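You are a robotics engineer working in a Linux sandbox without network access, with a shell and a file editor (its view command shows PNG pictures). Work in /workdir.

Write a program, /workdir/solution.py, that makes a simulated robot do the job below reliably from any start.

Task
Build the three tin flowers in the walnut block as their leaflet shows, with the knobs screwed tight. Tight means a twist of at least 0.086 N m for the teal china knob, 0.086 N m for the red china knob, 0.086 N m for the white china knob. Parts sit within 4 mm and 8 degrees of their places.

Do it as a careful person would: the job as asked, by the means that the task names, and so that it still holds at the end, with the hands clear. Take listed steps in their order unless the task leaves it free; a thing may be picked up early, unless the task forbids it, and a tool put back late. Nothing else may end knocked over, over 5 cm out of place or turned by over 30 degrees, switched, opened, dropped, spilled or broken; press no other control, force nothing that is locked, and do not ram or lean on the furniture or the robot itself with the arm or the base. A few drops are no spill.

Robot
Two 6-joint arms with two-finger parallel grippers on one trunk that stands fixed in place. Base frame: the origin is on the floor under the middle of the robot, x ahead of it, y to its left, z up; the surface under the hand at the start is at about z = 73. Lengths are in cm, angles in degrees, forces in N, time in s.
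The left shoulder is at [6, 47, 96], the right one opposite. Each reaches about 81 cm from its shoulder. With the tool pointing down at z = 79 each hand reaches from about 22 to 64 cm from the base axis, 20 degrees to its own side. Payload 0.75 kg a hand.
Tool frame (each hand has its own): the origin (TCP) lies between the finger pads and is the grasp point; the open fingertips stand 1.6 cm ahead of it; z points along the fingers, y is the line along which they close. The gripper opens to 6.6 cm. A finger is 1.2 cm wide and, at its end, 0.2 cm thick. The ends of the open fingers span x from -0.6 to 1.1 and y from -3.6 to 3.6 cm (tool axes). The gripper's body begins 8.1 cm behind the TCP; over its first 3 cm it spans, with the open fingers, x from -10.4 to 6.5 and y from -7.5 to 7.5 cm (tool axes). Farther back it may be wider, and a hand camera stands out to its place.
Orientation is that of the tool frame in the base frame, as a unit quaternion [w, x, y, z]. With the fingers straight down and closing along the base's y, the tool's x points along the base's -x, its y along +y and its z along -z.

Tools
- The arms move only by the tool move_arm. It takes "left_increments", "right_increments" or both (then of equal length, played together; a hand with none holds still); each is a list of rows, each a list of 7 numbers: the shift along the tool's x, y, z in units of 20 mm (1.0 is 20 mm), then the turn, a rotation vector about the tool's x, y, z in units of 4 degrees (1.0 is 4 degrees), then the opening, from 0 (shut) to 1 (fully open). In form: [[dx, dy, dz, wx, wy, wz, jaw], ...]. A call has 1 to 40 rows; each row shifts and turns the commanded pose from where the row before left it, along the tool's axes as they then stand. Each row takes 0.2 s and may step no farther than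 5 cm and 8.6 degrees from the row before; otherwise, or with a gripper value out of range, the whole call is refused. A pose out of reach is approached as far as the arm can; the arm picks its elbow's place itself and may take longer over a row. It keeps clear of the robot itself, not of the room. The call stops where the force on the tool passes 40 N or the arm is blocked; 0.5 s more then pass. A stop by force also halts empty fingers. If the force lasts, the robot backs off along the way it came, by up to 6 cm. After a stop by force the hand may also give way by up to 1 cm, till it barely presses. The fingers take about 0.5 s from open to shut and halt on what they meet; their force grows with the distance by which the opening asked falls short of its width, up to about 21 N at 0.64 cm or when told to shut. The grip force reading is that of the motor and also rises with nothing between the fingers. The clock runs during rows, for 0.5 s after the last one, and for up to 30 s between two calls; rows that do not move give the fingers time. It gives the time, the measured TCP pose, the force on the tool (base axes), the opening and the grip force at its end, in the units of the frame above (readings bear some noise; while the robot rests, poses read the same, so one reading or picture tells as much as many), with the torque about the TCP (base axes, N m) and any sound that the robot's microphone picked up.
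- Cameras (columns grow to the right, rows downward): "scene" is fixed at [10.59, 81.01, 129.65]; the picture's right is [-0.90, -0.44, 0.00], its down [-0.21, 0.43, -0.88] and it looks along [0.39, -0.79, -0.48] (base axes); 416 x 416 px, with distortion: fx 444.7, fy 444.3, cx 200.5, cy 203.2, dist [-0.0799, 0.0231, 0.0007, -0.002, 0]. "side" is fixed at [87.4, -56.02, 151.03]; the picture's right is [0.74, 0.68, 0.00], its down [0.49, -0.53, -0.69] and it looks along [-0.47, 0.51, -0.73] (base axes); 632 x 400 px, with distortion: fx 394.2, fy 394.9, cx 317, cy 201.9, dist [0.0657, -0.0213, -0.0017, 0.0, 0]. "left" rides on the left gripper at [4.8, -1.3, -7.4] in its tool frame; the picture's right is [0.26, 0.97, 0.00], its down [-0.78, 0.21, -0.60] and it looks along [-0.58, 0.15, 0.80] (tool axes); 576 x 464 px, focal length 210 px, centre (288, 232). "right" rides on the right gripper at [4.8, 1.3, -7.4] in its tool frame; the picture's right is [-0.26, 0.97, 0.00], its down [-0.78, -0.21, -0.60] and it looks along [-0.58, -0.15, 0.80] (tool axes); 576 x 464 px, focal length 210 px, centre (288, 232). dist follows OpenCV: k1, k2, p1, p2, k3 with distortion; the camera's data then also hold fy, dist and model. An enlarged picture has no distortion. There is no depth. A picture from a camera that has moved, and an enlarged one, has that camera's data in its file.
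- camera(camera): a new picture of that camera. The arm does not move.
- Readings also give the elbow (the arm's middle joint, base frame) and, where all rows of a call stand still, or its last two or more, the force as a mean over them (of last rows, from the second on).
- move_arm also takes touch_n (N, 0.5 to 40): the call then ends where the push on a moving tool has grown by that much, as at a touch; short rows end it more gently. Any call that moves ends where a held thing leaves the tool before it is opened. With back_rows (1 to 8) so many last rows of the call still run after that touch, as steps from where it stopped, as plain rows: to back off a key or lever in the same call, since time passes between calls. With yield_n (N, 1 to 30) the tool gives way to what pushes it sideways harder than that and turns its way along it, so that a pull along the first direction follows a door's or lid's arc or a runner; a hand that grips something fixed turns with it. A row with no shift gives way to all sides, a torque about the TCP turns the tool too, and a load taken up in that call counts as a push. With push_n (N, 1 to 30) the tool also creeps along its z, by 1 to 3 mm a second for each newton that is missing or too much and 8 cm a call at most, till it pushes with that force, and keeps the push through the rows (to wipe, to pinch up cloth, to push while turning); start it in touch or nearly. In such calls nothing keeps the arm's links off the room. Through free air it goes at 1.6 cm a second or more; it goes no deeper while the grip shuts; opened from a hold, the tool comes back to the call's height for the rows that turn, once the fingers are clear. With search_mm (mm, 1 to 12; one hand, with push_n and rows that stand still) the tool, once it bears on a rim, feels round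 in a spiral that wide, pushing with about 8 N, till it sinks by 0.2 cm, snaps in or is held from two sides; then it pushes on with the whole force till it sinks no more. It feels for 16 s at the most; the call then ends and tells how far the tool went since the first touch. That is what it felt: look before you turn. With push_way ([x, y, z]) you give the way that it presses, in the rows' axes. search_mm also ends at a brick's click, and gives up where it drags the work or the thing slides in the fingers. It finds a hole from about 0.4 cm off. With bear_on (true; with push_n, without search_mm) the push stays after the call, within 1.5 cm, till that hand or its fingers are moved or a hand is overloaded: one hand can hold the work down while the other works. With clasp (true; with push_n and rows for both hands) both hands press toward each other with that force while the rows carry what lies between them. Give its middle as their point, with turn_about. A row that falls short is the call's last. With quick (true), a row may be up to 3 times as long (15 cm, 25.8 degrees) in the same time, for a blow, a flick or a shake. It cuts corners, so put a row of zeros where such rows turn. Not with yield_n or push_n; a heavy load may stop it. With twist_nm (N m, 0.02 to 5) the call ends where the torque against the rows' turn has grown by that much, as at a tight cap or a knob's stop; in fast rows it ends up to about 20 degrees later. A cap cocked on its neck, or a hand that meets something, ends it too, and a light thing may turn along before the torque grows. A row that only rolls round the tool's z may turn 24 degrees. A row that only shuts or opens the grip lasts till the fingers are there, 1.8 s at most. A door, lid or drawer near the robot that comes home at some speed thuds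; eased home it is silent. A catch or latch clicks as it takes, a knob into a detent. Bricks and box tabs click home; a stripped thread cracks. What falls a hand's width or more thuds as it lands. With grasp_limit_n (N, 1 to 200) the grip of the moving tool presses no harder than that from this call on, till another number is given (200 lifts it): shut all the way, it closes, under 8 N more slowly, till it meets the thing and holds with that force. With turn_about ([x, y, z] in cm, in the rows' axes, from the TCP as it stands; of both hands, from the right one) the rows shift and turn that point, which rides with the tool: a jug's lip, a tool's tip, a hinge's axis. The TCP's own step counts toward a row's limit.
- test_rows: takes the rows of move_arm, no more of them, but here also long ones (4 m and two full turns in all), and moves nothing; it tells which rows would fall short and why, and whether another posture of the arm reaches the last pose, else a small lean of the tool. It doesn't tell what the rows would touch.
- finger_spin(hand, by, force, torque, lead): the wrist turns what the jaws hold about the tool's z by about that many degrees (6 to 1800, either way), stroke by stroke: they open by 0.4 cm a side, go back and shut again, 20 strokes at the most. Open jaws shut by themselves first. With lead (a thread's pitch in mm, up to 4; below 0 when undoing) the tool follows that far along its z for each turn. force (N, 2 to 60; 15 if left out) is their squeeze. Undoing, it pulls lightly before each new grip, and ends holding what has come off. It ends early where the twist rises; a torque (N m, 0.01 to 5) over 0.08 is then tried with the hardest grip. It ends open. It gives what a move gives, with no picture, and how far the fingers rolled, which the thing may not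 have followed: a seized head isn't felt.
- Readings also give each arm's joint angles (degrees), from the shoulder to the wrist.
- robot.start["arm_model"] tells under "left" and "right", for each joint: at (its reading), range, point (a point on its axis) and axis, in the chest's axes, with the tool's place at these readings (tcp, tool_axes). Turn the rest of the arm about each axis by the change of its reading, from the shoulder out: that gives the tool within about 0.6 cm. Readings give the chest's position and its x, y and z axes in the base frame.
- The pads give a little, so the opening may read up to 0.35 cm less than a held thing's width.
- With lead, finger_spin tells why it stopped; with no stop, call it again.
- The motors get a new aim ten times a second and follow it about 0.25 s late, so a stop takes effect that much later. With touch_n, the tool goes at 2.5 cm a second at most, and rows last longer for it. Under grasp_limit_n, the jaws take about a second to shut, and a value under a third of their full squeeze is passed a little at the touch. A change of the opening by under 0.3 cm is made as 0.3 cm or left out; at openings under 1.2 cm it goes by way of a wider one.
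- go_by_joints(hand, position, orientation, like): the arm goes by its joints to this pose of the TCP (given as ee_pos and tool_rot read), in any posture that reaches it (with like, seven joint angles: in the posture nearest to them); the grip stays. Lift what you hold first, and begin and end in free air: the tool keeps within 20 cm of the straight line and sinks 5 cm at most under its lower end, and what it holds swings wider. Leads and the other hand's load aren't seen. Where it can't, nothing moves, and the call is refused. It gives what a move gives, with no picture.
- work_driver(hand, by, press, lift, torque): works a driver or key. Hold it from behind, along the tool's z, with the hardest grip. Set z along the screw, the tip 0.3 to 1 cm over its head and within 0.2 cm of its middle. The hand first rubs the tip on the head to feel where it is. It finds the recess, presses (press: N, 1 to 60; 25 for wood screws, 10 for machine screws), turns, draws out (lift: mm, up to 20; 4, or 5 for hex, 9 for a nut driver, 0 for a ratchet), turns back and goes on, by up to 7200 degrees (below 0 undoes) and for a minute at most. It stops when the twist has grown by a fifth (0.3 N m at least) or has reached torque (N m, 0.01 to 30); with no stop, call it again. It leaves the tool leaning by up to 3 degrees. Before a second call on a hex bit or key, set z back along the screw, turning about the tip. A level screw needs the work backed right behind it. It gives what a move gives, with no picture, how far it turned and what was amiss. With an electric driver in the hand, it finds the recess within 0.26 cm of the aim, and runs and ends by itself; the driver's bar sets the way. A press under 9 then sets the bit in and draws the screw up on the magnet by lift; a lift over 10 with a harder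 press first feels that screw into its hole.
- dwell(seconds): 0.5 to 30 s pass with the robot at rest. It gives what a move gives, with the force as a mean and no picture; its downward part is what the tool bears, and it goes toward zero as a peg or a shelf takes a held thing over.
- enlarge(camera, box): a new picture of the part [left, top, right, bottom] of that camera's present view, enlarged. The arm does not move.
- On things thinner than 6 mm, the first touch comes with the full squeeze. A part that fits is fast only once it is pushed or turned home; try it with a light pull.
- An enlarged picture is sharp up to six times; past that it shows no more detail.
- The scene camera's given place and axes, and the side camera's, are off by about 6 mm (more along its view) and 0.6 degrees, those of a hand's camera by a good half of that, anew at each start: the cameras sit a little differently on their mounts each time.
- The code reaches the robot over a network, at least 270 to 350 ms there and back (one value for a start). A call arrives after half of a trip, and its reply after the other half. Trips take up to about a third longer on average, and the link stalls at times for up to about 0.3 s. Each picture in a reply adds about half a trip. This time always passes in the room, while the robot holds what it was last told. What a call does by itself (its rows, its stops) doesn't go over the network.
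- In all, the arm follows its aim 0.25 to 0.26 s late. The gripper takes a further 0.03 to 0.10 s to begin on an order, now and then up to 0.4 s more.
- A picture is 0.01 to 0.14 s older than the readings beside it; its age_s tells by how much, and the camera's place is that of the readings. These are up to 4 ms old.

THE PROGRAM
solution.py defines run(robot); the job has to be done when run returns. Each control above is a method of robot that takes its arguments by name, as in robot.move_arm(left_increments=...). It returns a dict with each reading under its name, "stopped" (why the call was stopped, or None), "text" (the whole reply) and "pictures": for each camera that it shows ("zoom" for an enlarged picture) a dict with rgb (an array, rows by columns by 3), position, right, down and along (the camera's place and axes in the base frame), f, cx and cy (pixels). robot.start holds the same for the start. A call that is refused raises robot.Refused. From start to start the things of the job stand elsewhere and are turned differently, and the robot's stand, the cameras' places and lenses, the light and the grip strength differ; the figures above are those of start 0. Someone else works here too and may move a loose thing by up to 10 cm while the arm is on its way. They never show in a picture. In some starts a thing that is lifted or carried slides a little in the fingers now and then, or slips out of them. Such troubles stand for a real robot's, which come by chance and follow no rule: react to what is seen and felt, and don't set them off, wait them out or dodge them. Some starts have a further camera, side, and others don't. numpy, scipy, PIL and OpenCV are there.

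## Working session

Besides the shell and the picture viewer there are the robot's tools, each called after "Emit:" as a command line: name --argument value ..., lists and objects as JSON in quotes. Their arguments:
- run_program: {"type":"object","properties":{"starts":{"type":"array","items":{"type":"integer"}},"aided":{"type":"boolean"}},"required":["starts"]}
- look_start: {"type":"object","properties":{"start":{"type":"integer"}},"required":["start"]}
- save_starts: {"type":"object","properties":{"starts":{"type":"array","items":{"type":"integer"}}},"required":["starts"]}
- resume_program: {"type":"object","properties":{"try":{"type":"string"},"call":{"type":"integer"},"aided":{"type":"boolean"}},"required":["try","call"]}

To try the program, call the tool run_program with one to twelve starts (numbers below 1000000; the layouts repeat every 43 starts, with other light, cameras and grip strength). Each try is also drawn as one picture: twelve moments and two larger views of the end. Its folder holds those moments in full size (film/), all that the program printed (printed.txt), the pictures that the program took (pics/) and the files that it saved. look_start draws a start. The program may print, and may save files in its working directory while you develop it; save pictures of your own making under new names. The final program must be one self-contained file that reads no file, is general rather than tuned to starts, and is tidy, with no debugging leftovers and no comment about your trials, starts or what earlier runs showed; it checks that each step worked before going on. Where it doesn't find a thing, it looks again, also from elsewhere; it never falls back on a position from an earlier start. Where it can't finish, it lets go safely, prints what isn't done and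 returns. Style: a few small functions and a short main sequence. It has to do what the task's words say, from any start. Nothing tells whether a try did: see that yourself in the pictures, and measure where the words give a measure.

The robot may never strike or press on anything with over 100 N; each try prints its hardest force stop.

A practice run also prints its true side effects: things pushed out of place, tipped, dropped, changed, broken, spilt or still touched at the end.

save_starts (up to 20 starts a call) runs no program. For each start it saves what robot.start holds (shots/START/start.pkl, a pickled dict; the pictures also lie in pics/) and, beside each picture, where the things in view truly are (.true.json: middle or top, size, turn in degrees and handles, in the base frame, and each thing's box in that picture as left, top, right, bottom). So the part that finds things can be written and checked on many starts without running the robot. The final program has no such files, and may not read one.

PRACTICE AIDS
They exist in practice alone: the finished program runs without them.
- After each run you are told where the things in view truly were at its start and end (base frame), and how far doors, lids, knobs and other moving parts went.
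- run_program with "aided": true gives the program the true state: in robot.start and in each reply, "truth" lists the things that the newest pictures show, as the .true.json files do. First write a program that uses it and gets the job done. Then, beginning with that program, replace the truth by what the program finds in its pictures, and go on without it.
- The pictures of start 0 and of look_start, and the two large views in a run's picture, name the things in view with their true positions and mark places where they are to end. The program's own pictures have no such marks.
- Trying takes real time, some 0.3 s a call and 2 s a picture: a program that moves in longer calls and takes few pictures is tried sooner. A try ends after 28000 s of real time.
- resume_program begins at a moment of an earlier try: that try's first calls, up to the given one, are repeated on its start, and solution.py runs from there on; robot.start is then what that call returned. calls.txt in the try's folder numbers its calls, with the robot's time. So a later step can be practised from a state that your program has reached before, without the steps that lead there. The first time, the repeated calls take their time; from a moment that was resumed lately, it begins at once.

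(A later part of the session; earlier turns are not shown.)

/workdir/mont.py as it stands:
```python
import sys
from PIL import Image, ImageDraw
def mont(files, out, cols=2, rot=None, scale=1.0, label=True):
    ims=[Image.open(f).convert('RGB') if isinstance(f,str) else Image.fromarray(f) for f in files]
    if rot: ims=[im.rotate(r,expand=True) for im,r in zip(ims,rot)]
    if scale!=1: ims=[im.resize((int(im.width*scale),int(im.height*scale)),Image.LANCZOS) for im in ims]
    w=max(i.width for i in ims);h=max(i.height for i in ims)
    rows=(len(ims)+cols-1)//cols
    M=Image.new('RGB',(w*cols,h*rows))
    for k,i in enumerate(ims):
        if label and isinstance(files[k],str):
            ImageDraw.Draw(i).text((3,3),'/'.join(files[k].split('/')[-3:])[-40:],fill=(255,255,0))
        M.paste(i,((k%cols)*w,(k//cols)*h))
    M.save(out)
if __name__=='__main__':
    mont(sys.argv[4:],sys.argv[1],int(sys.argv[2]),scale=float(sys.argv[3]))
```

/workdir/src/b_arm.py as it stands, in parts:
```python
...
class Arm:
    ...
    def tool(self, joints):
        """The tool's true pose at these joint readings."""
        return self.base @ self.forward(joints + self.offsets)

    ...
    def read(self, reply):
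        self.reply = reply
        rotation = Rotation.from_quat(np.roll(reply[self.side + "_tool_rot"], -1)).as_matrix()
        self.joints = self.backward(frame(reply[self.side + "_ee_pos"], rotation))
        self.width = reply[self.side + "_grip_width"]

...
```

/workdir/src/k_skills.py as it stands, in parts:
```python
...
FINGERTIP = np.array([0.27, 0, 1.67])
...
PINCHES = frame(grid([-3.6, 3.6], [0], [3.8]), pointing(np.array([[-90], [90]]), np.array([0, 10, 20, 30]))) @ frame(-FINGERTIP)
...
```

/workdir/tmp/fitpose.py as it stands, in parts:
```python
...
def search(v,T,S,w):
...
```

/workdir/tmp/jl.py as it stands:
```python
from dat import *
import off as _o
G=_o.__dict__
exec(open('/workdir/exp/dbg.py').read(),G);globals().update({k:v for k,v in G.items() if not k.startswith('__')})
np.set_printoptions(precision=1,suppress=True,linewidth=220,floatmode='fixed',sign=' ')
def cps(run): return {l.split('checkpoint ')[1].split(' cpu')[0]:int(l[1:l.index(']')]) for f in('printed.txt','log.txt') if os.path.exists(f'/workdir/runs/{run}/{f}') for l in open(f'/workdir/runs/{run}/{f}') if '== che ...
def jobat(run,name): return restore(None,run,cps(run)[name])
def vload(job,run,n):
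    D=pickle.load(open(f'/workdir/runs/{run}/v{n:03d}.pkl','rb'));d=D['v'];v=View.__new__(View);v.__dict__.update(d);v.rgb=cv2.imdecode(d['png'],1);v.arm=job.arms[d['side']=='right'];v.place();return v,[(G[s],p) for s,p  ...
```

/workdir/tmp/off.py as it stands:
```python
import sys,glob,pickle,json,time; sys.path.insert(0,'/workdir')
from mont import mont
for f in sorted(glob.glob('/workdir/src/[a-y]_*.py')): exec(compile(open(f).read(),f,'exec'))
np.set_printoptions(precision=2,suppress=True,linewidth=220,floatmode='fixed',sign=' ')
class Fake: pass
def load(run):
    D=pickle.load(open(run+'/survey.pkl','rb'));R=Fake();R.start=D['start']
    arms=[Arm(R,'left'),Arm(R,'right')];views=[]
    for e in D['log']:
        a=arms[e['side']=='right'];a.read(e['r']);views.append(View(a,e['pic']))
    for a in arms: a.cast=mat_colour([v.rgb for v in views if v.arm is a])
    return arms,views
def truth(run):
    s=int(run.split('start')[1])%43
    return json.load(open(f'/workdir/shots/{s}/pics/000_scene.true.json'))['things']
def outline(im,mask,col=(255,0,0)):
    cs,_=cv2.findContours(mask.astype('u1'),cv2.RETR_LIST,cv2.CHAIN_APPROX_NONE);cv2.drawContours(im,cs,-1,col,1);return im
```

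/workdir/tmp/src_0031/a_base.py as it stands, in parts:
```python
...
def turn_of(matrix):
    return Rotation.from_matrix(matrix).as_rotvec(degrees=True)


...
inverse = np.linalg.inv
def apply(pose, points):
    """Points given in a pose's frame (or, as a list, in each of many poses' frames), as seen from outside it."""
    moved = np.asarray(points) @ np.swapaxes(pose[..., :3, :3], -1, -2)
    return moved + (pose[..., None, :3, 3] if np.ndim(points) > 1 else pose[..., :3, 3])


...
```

```bash
cd /workdir && for s in 2 4 8 14 12 20 9; do echo "== $s"; grep -A39 'stroke white' runs/027_start$s/log.txt | head -41 | awk 'NR==2||NR==3||NR==4||NR==8||NR==14||NR==22||NR==30||NR>=37' | cut -c1-90; done
```

```text
== 2
[798]    sits white knob 0.88 (0.02 0)  #95
[803]    turn 0 0 59.62 -0.02 2.48 [ 0.03  0.01 -0.04] () 
[805]    turn 1 0 59.23 0.02 2.48 [ 0.13 -0.03 -0.01] () 
[813]    turn 5 0 59.74 -0.02 2.48 [ 0.07 -0.03  0.09] () 
[825]    turn 11 0 59.48 0.00 2.51 [ 0.13 -0.02  0.15] () 
[841]    turn 19 0 59.16 0.04 2.48 [ 0.14 -0.    0.14] () 
[857]    turn 27 0 59.52 -0.02 2.45 [0.16 0.03 0.21] () 
[871]    turn 34 0 59.73 0.02 2.42 [0.16 0.04 0.23] () 
[873]    turn 35 0 59.73 -0.01 2.42 [0.19 0.02 0.21] () 
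[875]    turn 36 0 58.91 0.18 2.42 [0.18 0.03 0.19] () 
[877]    turn 37 1 16.18 -0.05 2.45 [0.07 0.1  0.21] () 
== 4
[682]    sits white knob 0.92 (0.02 0)  #97
[687]    turn 0 0 59.40 0.08 2.49 [-0.1   0.03 -0.02] () 
[689]    turn 1 0 59.24 0.05 2.49 [-0.06  0.02 -0.08] () 
[697]    turn 5 0 59.19 0.10 2.46 [-0.2  -0.02 -0.11] () 
[709]    turn 11 0 59.37 0.10 2.46 [-0.07 -0.01 -0.03] () 
[725]    turn 19 0 59.51 0.12 2.46 [-0.13 -0.06  0.05] () 
[741]    turn 27 0 59.02 0.05 2.49 [-0.12 -0.01  0.03] () 
[755]    turn 34 0 58.98 0.05 2.44 [-0.09 -0.01  0.06] () 
[757]    turn 35 0 59.29 0.07 2.44 [-0.09 -0.02  0.04] () 
[759]    turn 36 0 59.06 0.20 2.44 [-0.11  0.01  0.06] () 
[761]    turn 37 1 15.75 0.06 2.44 [-0.03 -0.06  0.07] () 
== 8
[714]    sits white knob 0.90 (0.07 0)  #102
[722]    turn 0 0 59.99 0.01 2.51 [ 0.02  0.01 -0.05] () 
[724]    turn 1 0 59.78 0.00 2.48 [0.03 0.01 0.  ] () 
[732]    turn 5 0 59.62 -0.04 2.51 [ 0.09 -0.06  0.01] () 
[744]    turn 11 0 59.58 0.05 2.48 [ 0.06 -0.01  0.1 ] () 
[760]    turn 19 0 59.74 0.03 2.51 [ 0.   -0.02  0.16] () 
[776]    turn 27 0 60.08 0.00 2.46 [0.13 0.01 0.16] () 
[790]    turn 34 0 59.84 0.02 2.46 [0.02 0.   0.19] () 
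[792]    turn 35 0 59.69 0.07 2.46 [0.05 0.   0.18] () 
[794]    turn 36 1 56.81 -0.04 2.46 [0.1  0.02 0.15] () 
[796]    turn 37 2 13.89 -0.08 2.46 [0.07 0.1  0.16] () 
== 14
[675]    sits white knob 0.91 (0.08 0)  #100
[680]    turn 0 0 59.66 0.10 2.48 [-0.06  0.04  0.01] () 
[682]    turn 1 0 59.16 0.08 2.48 [-0.08  0.11  0.07] () 
[690]    turn 5 0 59.36 0.08 2.48 [0.03 0.08 0.14] () 
[702]    turn 11 0 59.41 0.01 2.46 [0.09 0.09 0.25] () 
[718]    turn 19 0 59.40 0.11 2.48 [0.13 0.08 0.24] () 
[734]    turn 27 0 59.18 0.09 2.44 [0.16 0.11 0.27] () 
[748]    turn 34 0 59.04 0.09 2.44 [0.16 0.02 0.24] () 
[750]    turn 35 0 59.45 0.09 2.44 [0.06 0.03 0.21] () 
[752]    turn 36 1 55.95 -0.10 2.44 [0.09 0.06 0.23] () 
[754]    turn 37 2 10.30 -0.01 2.44 [0.03 0.03 0.19] () 
== 12
[685]    sits white knob 0.89 (0.02 0)  #99
[693]    turn 0 0 59.43 0.06 2.48 [ 0.01 -0.08 -0.07] () 
[695]    turn 1 0 59.06 0.12 2.48 [ 0.04 -0.1  -0.05] () 
[703]    turn 5 0 59.19 0.10 2.48 [ 0.02 -0.09  0.12] () 
[715]    turn 11 0 59.21 0.02 2.48 [ 0.2  -0.06  0.16] () 
[731]    turn 19 0 59.16 0.06 2.48 [ 0.08 -0.09  0.19] () 
[747]    turn 27 0 59.18 0.05 2.45 [ 0.07 -0.08  0.26] () 
[761]    turn 34 0 59.44 0.02 2.42 [ 0.08 -0.06  0.26] () 
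[763]    turn 35 0 59.12 0.05 2.45 [ 0.14 -0.05  0.25] () 
[765]    turn 36 1 57.63 0.09 2.45 [ 0.05 -0.01  0.25] () 
[767]    turn 37 2 6.31 0.01 2.42 [0.1  0.05 0.23] () 
== 20
[544]    sits white knob 0.92 (0.02 0)  #92
[553]    turn 0 0 59.58 0.10 2.50 [ 0.1   0.13 -0.01] () 
[555]    turn 1 0 59.72 0.10 2.50 [0.09 0.13 0.07] () 
[563]    turn 5 0 59.59 0.07 2.50 [0.06 0.13 0.22] () 
[575]    turn 11 0 59.68 0.06 2.50 [0.01 0.06 0.33] () 
[591]    turn 19 0 59.56 0.03 2.46 [-0.15 -0.07  0.35] () 
[607]    turn 27 0 59.58 0.03 2.46 [-0.01  0.08  0.38] () 
[621]    turn 34 0 59.85 -0.02 2.46 [0.02 0.04 0.4 ] () 
[623]    turn 35 0 59.79 0.01 2.46 [0.02 0.04 0.38] () 
[625]    turn 36 0 59.22 0.20 2.46 [0.08 0.12 0.39] () 
[627]    turn 37 0 59.89 0.02 0.00 [-0.07 -0.22  0.97] () 
--
== 9
[616]    sits white knob 0.90 (0.01 0)  #103
[625]    turn 0 0 59.71 0.04 2.49 [0.13 0.06 0.12] () 
[627]    turn 1 0 59.60 0.11 2.49 [ 0.09 -0.04  0.13] () 
[635]    turn 5 0 59.53 0.12 2.46 [0.1  0.1  0.19] () 
[647]    turn 11 0 59.52 0.04 2.49 [0.11 0.04 0.25] () 
[663]    turn 19 0 59.66 0.11 2.44 [0.19 0.03 0.28] () 
[679]    turn 27 0 59.46 0.06 2.44 [0.14 0.09 0.26] () 
[693]    turn 34 0 59.58 0.09 2.44 [0.16 0.   0.32] () 
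[695]    turn 35 0 59.59 0.11 2.44 [0.14 0.05 0.37] () 
[697]    turn 36 1 50.03 -0.02 2.44 [0.17 0.08 0.34] () 
[699]    turn 37 2 10.86 0.03 2.44 [0.13 0.1  0.27] () 
```

```bash
cd /workdir && grep -v surveyed runs/027_start7/log.txt | tail -n +12 | tail -26 | cut -c1-150;  grep -A4 drag runs/027_start10/log.txt | cut -c1-150 | head -20; grep -A4 drag runs/027_start19/log.txt | cut -c1-150;  grep -A4 drag runs/027_start20/log.txt | cut -c1-150; ls runs/027_start7/film; python3 mont.py tmp/m.png 3 0.8 runs/027_start7/v010.jpg runs/027_start7/v01[4589].jpg runs/027_start19/v009.jpg
```

```text
[182] set down red knob [ -9.  -19.2   0. ] 0.00 0.00 
[186] drag right 13 14 (0 1 2) 
[188]    refit block 0.77 d[-0.02  0.02 -0.  ] r[-0. -0. -0.]  #10
[191]    width 5.89 
[192] TROUBLE stopped in row 8 (right hand): the held thing left the tool; the commanded pose is now the measured one ((right [ 33.41  34.14  94.86  2
[336] examine short flower's leaf sleeve True 89.73 d[ 0.01 -0.01  0.02] r[-0.1 -0.1  0.7]  #11 #12 #13
[336] drag right 13 14 (0 0 2) 
[339]    refit block 0.75 d[ 0.03 -0.07 -0.  ] r[ 0.  -0.   0.1]  #14
[343]    width 0.00 
[343] TROUBLE the fingertips missed the block's holes ((right [ 45.8   47.09  69.19 -14.61  76.41 135.75] 0.00)) 
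[487] examine middle flower's leaf sleeve True 89.63 d[ 0.01 -0.01 -0.01] r[  0.1   0.4 179.9]  #15 #16 #17
[487] drag right 13 14 (1 1 1) 
[490]    refit block 0.80 d[ 0.02  0.04 -0.  ] r[ 0.  -0.   0.1]  #18
[497]    width 5.89 
[498] TROUBLE stopped in row 7 (right hand): the held thing left the tool; the commanded pose is now the measured one ((right [ 34.86  48.73  64.47  1
[642] examine middle flower's leaf sleeve True 89.57 d[ 0.   -0.03 -0.02] r[-0.2  0.1  0.3]  #19 #20 #21
[642] drag right 13 14 (1 0 0) 
[645]    refit block 0.69 d[ 0.03 -0.05 -0.  ] r[-0.   0.   0.1]  #22
[649]    width 0.00 
[649] TROUBLE the fingertips missed the block's holes ((right [ 34.86  54.38  53.     1.04  71.92 118.13] 0.00)) 
[793] examine middle flower's leaf sleeve True 89.33 d[ 0.02 -0.02 -0.04] r[0.6 0.1 0.6]  #23 #24 #25
[793] drag right 13 14 (0 1 2) 
[796]    refit block 0.78 d[ 0.02  0.01 -0.  ] r[-0.  -0.   0.2]  #26
[801]    width 5.89 
[802] TROUBLE stopped in row 9 (right hand): the held thing left the tool; the commanded pose is now the measured one ((right [ 33.85  36.83  89.55  2
[803] == checkpoint end cpu 163 t 1439.9 
[168] drag right 14 15 (1 0 2) 
[170]    refit block 0.80 d[-0.05  0.05 -0.  ] r[0.  0.  0.1]  #5
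[176]    width 5.89 
[177] TROUBLE stopped in row 10 (right hand): the held thing left the tool; the commanded pose is now the measured one ((right [ 37.81  49.36  65.01  
[315] surveyed block [ 3.53 -7.67 -0.  ] -171.33 missing () tilted () 
[315] drag right 13 14 (1 1 0) 
[317]    refit block 0.81 d[-0.06 -0.02 -0.  ] r[0. 0. 0.]  #6
[324]    width 0.00 
[324] TROUBLE the fingertips missed the block's holes ((right [ 42.63  57.06  47.66  -0.8   73.33 121.4 ] 0.00)) 
[461] surveyed block [ 3.63 -7.62 -0.  ] -171.37 missing () tilted () 
[461] drag right 13 14 (1 0 2) 
[463]    refit block 0.79 d[-0.07  0.02 -0.  ] r[ 0.   0.  -0.1]  #7
[470]    width 5.89 
[471] TROUBLE stopped in row 10 (right hand): the held thing left the tool; the commanded pose is now the measured one ((right [ 37.66  49.03  65.61  
[609] surveyed block [ 2.71 -7.75  0.  ] -165.27 missing () tilted () 
[609] drag right 12 13 (1 1 1) 
[611]    refit block 0.82 d[-0.   -0.05 -0.  ] r[-0.  0. -0.]  #8
[618]    width 0.00 
[618] TROUBLE the fingertips missed the block's holes ((right [ 46.03  60.74  40.44  -9.51  81.87 120.41] 0.00)) 
[755] surveyed block [ 2.75 -7.74 -0.01] -165.21 missing () tilted () 
[199] drag right 10 11 (1 1 2) 
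[201]    refit block 0.79 d[ 0.    0.01 -0.  ] r[-0.  0. -0.]  #9
[207]    width 0.00 
[207] TROUBLE the fingertips missed the block's holes ((right [ 45.32  60.43  43.34 -17.56  67.77  66.53] 0.00)) 
[344] surveyed block [10.76 -0.97 -0.02] -105.93 missing () tilted () 
[344] drag left 10 11 (0 1 3) 
[346]    refit block 0.84 d[0.07 0.   0.  ] r[ 0.   0.  -0.2]  #10
[353]    width 5.89 
[357]    refit block 0.80 d[-0.49  0.05 -0.  ] r[-0.  -0.   0.2]  #11
[357] == checkpoint block cpu 82 t 635.2 
[181] drag right 11 12 (0 0 2) 
[184]    refit block 0.83 d[-0.01 -0.   -0.  ] r[ 0.  0. -0.]  #11
[188]    width 5.89 
[192]    refit block 0.81 d[-0.34  0.01  0.  ] r[ 0.  -0.   0.3]  #12
[192] == checkpoint block cpu 45 t 380.8 
00_0s.png
01_40s.png
02_93s.png
03_142s.png
04_222s.png
05_321s.png
06_496s.png
07_690s.png
08_856s.png
09_1003s.png
10_1255s.png
11_1440s.png
```

View /workdir/tmp/m.png

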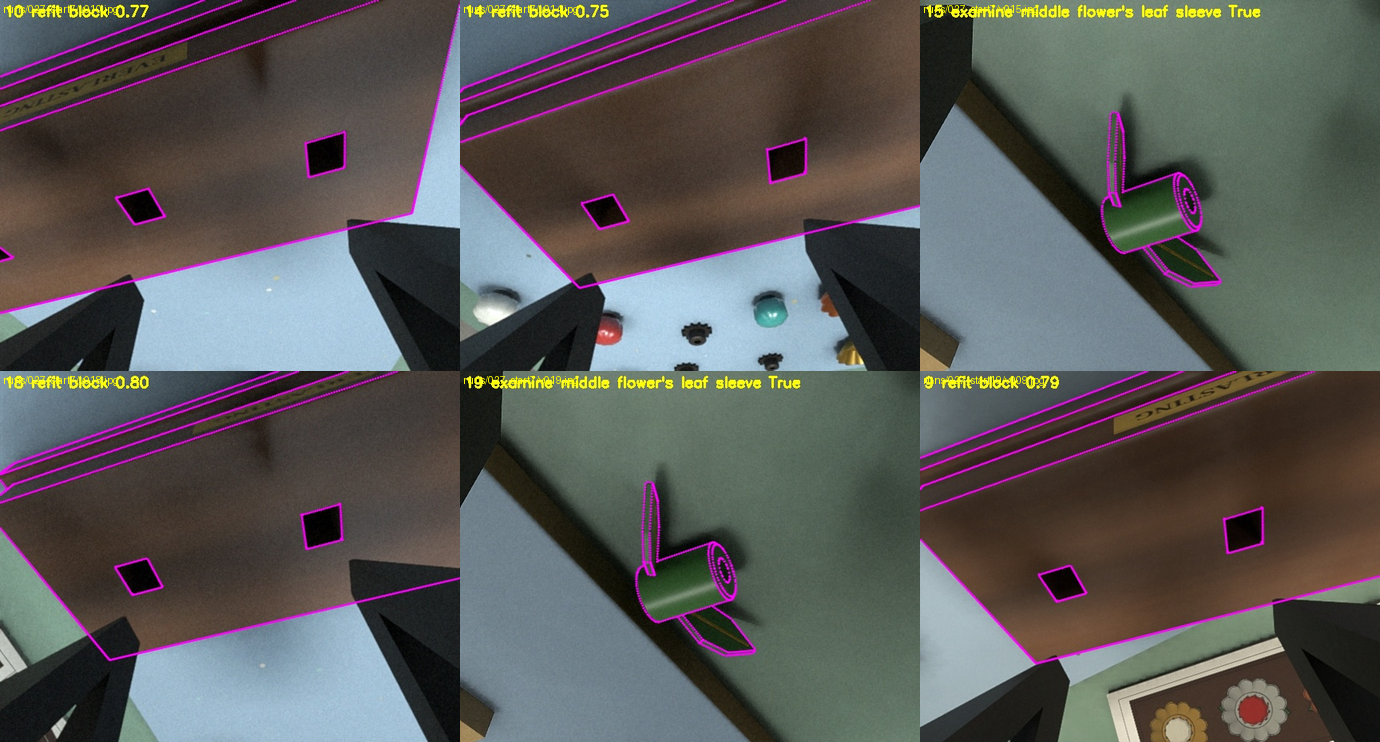

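```bash
cd /workdir/tmp && export OMP_NUM_THREADS=1 && cat > g1.py <<'E'
from jl import *
import re
np.set_printoptions(precision=2)
for run in('027_start7','027_start10','027_start19'):
    job=jobat(run,'survey');L=open(f'/workdir/runs/{run}/log.txt').read().split('\n')
    for i,l in enumerate(L):
        if 'TROUBLE' in l and 'drag' in L[i-3]:
            q=np.array(re.search(r'\(\w+ \[(.*?)\]',l)[1].split(),float);arm=job.arms['right' in L[i-3]];T=arm.tool(q);B=vload(job,run,int(L[i-2].split('#')[1]))[1][0][1]
            idx=tuple(map(int,L[i-3].split('(')[1].strip(') ').split()));E=inverse(B)@T;P=PINCHES[idx]
            print(run,idx,l.split('TROUBLE')[1][:22],'tips',(apply(E,FINGERTIP)-apply(P,FINGERTIP)),'turn',turn_of(E[:3,:3]@P[:3,:3].T),'lower corners',apply(E,[[.8,3,1.67],[.8,-3,1.67]])[:,1:].ravel()-[0,3.8,0,3.8])
E
python3 g1.py
```

```text
027_start7 (0, 1, 2)  stopped in row 8 (rig tips [-1.36  1.98  0.34] turn [ 0.57 -0.55 12.26] lower corners [ 0.85  0.12  2.13  0.18]
027_start7 (0, 0, 2)  the fingertips missed tips [ 0.07  0.31  0.34] turn [ 0.60 -0.54  0.01] lower corners [ 0.81  0.20  0.81  0.14]
027_start7 (1, 1, 1)  stopped in row 7 (rig tips [-1.50  2.81  0.24] turn [ 0.29 -0.43 11.74] lower corners [ 1.69  0.13  2.91  0.17]
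027_start7 (1, 0, 0)  the fingertips missed tips [ 0.31  0.08  0.12] turn [ 0.20 -0.68  0.18] lower corners [ 0.62  0.15  0.60  0.08]
027_start7 (0, 1, 2)  stopped in row 9 (rig tips [-1.62  1.67  0.35] turn [ 0.48 -1.38 14.72] lower corners [ 0.43  0.09  1.95  0.24]
027_start10 (1, 0, 2)  stopped in row 10 (ri tips [ 3.03 -0.19  0.33] turn [-0.44  0.68 19.07] lower corners [ 1.26  0.11 -0.70  0.19]
027_start10 (1, 1, 0)  the fingertips missed tips [-0.11 -0.04  0.14] turn [-0.40  0.45  0.23] lower corners [-0.59  0.17 -0.56  0.12]
027_start10 (1, 0, 2)  stopped in row 10 (ri tips [ 2.87 -0.42  0.37] turn [-0.26  0.35 18.29] lower corners [ 0.99  0.17 -0.89  0.21]
027_start10 (1, 1, 1)  the fingertips missed tips [-0.21 -0.11  0.33] turn [-0.39  0.80  0.06] lower corners [-0.64  0.28 -0.63  0.20]
027_start10 (1, 0, 2)  stopped in row 9 (rig tips [ 2.41 -1.14  0.33] turn [-0.73  0.32 16.35] lower corners [ 0.18  0.12 -1.51  0.16]
027_start19 (1, 1, 2)  the fingertips missed tips [ 0.23  0.78  0.42] turn [ 1.04  0.76 -0.16] lower corners [ 0.29  0.27  0.27  0.19]
```

```bash
cd /workdir; ls; wc -l src/*.py; cat build.sh; cat src/a_base.py src/b_arm.py
```

```text
__pycache__
build.sh
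exp
lib0.py
mont.py
pics
runs
shots
solution.py
src
src_ctx3
start0
tmp
vis0.py
   92 src/a_base.py
  129 src/b_arm.py
  174 src/c_shapes.py
  125 src/d_view.py
   80 src/e_calib.py
   65 src/f_fit.py
  188 src/g_find.py
  174 src/h_plan.py
  218 src/i_survey.py
  351 src/k_skills.py
   42 src/l_screw.py
   38 src/m_main.py
 1676 total
#!/bin/sh
# build.sh [extra...]  -> solution.py
cat src/[a-y]_*.py "$@" > solution.py
from functools import cached_property, lru_cache

import cv2
import numpy as np
from scipy import ndimage
from scipy.spatial import cKDTree
from scipy.spatial.transform import Rotation

UP = np.array([0.0, 0.0, 1.0])


class Trouble(Exception):
    """A step did not work out."""


# ---------------------------------------------------------------- geometry (cm, degrees, 4 x 4 poses)

def turn(vector):
    """Rotation matrix of a rotation vector."""
    return cv2.Rodrigues(np.radians(np.asarray(vector, float)))[0]


def turn_of(matrix):
    return Rotation.from_matrix(matrix).as_rotvec(degrees=True)


def euler(axes, *angles):
    """Rotation matrices of turns about these axes, one after the other."""
    angles = np.stack(np.broadcast_arrays(*angles), -1)
    matrices = Rotation.from_euler(axes, angles.reshape(-1, len(axes)), degrees=True).as_matrix()
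    return matrices.reshape(angles.shape[:-1] + (3, 3))


def yawed(angle):
    return euler("Z", angle)


def pointing(heading, lean=0.0):
    """Tool orientation: fingers down, then leant toward the heading, with the camera behind them."""
    return euler("ZY", heading, 180 - np.asarray(lean))


def frame(position=(0, 0, 0), rotation=np.eye(3)):
    pose = np.zeros(np.broadcast_shapes(np.shape(position)[:-1], np.shape(rotation)[:-2]) + (4, 4))
    pose[..., :3, :3], pose[..., :3, 3], pose[..., 3, 3] = rotation, position, 1
    return pose


inverse = np.linalg.inv


def apply(pose, points):
    """Points given in a pose's frame (or, as a list, in each of many poses' frames), as seen from outside it."""
    moved = np.asarray(points) @ np.swapaxes(pose[..., :3, :3], -1, -2)
    return moved + (pose[..., None, :3, 3] if np.ndim(points) > 1 else pose[..., :3, 3])


def shifted(pose, shift):
    return frame(pose[..., :3, 3] + shift, pose[..., :3, :3])


def grid(*axes):
    return np.stack(np.meshgrid(*axes, indexing="ij"), -1)


def heading_of(vector):
    return np.degrees(np.arctan2(vector[..., 1], vector[..., 0]))


def tilt_of(pose):
    """Angle between a pose's z axis and the upward direction."""
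    return np.degrees(np.arccos(np.clip(pose[..., 2, 2], -1, 1)))


def wrap(angle, period=360.0):
    return (angle + period / 2) % period - period / 2


def length(vector):
    return np.linalg.norm(vector, axis=-1)


def unit(vector):
    return vector / (length(vector)[..., None] + 1e-12)


def between(start, end, step=3.0, angle=6.0):
    """Evenly spaced poses after start, up to end."""
    shift, twist = end[:3, 3] - start[:3, 3], turn_of(start[:3, :3].T @ end[:3, :3])
    count = int(max(length(shift) / step, length(twist) / angle)) + 1
    return np.array([frame(start[:3, 3] + shift * s, start[:3, :3] @ turn(twist * s))
                     for s in np.arange(1, count + 1) / count])


# ---------------------------------------------------------------- arms

class Arm:
    """An arm's kinematics, the errors of its readings, and moves that allow for sag and friction."""

    FRICTION = np.array([0.14, 1.05, 0.42, 0.13, 0.17, 0.13])  # how far a joint trails its aim
    LIMITS = np.array([[-150, -95, 33, -120, 18, -168], [150, 67, 160, 120, 121, 168]])
    TOOL = turn([0, 90, 0])

    def __init__(self, robot, side):
        self.robot, self.side, self.sign = robot, side, 1 if side == "left" else -1
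        model = robot.start["arm_model"][side]
        points = np.array([model["point"][k] for k in (1, 3, 5)] + [model["tcp"]]) + robot.start["chest position"]
        links = np.diff(points, axis=0)
        self.shoulder, (self.upper, self.fore, self.hand) = points[0], length(links)
        self.crank = model["at"][3] - np.degrees(np.arccos(unit(links[0]) @ unit(links[1])))
        self.offsets, self.base, self.mount = np.zeros(6), np.eye(4), np.eye(4)  # found by calibration
        self.jaw, self.parked, self.mishaps = 1.0, False, []  # mishaps: tool poses at which a step went wrong
        self.part, self.load = None, None  # what it holds, and that part's pose in the tool frame
        self.read(robot.start)
        self.aim = self.joints + self.sag(self.joints)

    def elbow(self, joints):
        waist, upper = np.radians(joints[..., 0]), np.radians(joints[..., 1] + self.crank)
        way = np.stack([np.cos(waist) * np.sin(upper), np.sin(waist) * np.sin(upper), np.cos(upper)], -1)
        return self.shoulder + self.upper * way

    @staticmethod
    def forearm(joints):
        return euler("ZY", joints[..., 0], joints[..., 1] + joints[..., 2] - 90)

    def forward(self, joints):
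        forearm = self.forearm(joints)
        tool = forearm @ euler("XYX", *np.moveaxis(joints, -1, 0)[3:]) @ self.TOOL
        return frame(self.elbow(joints) + self.fore * forearm[..., 0] + self.hand * tool[..., 2], tool)

    def backward(self, pose):
        wrist = pose[..., :3, 3] - self.hand * pose[..., :3, 2] - self.shoulder
        cosine = (length(wrist) ** 2 - self.upper ** 2 - self.fore ** 2) / (2 * self.upper * self.fore)
        bend = np.arccos(np.clip(cosine, -1, 1))
        upper = (np.arctan2(length(wrist[..., :2]), wrist[..., 2])
                 - np.arctan2(self.fore * np.sin(bend), self.upper + self.fore * np.cos(bend)))
        joints = np.stack([heading_of(wrist), np.degrees(upper) - self.crank, np.degrees(bend) + self.crank], -1)
        hand = np.swapaxes(self.forearm(joints), -1, -2) @ pose[..., :3, :3] @ self.TOOL.T
        wrist = (np.arctan2(hand[..., 1, 0], -hand[..., 2, 0]), np.arccos(np.clip(hand[..., 0, 0], -1, 1)),
                 np.arctan2(hand[..., 0, 1], hand[..., 0, 2]))
        return np.concatenate([joints, np.degrees(np.stack(wrist, -1))], -1)

    def tool(self, joints):
        """The tool's true pose at these joint readings."""
        return self.base @ self.forward(joints + self.offsets)

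    def solve(self, pose):
        """The joint readings at which the tool truly has this pose."""
        return self.backward(inverse(self.base) @ pose) - self.offsets

    def slack(self, joints):
        """Degrees left to the nearest joint limit."""
        return np.minimum(joints - self.LIMITS[0], self.LIMITS[1] - joints).min(-1)

    def sag(self, joints):
        reach = length(self.forward(joints)[..., :2, 3] - self.shoulder[:2])
        return np.multiply.outer(reach - 5, [0, -0.035, 0, 0, 0, 0]) + [0, 0, -0.3, 0, 0, 0]

    def read(self, reply):
        self.reply = reply
        rotation = Rotation.from_quat(np.roll(reply[self.side + "_tool_rot"], -1)).as_matrix()
        self.joints = self.backward(frame(reply[self.side + "_ee_pos"], rotation))
        self.width = reply[self.side + "_grip_width"]

    @property
    def pose(self):
        return self.tool(self.joints)

    def sweep(self, start, end):
        """Joint readings evenly spaced after start, up to end."""
        poses = self.forward(np.linspace(start, end, 9))
        turns = turn_of(np.swapaxes(poses[:-1, :3, :3], 1, 2) @ poses[1:, :3, :3])
        count = int(8 * max(length(np.diff(poses[:, :3, 3], axis=0)).max() / 3.5, length(turns).max() / 7)) + 1
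        return np.linspace(start, end, count + 1)[1:]

    def send(self, aims, **options):
        """Command these joint aims, as steps of the tool from the last aim."""
        rows, last = [], self.forward(self.aim)
        for target in self.forward(np.array(aims)):
            for pose in between(last, target, 4.9, 8.4):
                step, last = inverse(last) @ pose, pose
                rows.append([*step[:3, 3] / 2, *turn_of(step[:3, :3]) / 4, self.jaw])
        self.aim = np.array(aims[-1])
        for first in range(0, len(rows), 40):
            batch = np.array(rows[first:first + 40]).tolist()
            self.read(self.robot.move_arm(**{self.side + "_increments": batch}, **options))
            if self.reply["stopped"]:
                self.aim = self.joints + self.sag(self.joints)
                if "twist_nm" in options and "torque grew" in self.reply["stopped"]:
                    return
                raise Trouble(self.reply["stopped"])

    def follow(self, path, free=True):
        """Go through these joint readings, each joint aimed ahead by its friction. Free: it is to touch nothing."""
        way, last, aims = np.zeros(6), self.joints.copy(), []
        for joints, sag in zip(path, self.sag(path)):
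            moving = np.abs(joints - last) > 0.05
            way[moving], last[moving] = np.sign(joints - last)[moving], joints[moving]
            aims.append(joints + sag + way * self.FRICTION)
        self.send(aims + [aims[-1]] * 2 + [aims[-1] - way * self.FRICTION])
        if free:
            miss = path[-1] - self.joints
            self.aim -= miss - np.clip(miss, -0.3, 0.3) * np.where(way, 0.6, 1)

    def line(self, pose, step=3.0, free=True):
        self.follow(self.solve(between(self.pose, pose, step)), free)

    def settle(self, pose, point=(0, 0, 0), within=0.06, tries=4):
        """Correct until a point that rides with the tool lies within so much of its place, sideways."""
        for _ in range(tries):
            miss = apply(self.pose, point) - apply(pose, point)
            if length(miss[:2]) < within and abs(miss[2]) < 0.2:
                return
            self.line(pose)
        if length(apply(self.pose, point) - apply(pose, point)) > 0.8:
            raise Trouble("the hand does not get to its place")

    def grip(self, opening, *onward, **options):
        """Set the jaws to an opening, then go on to these joint aims, if any."""
        self.jaw = float(np.clip(opening / 6.6, 0, 1))
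        self.send([self.aim, self.aim, *onward], **options)
```

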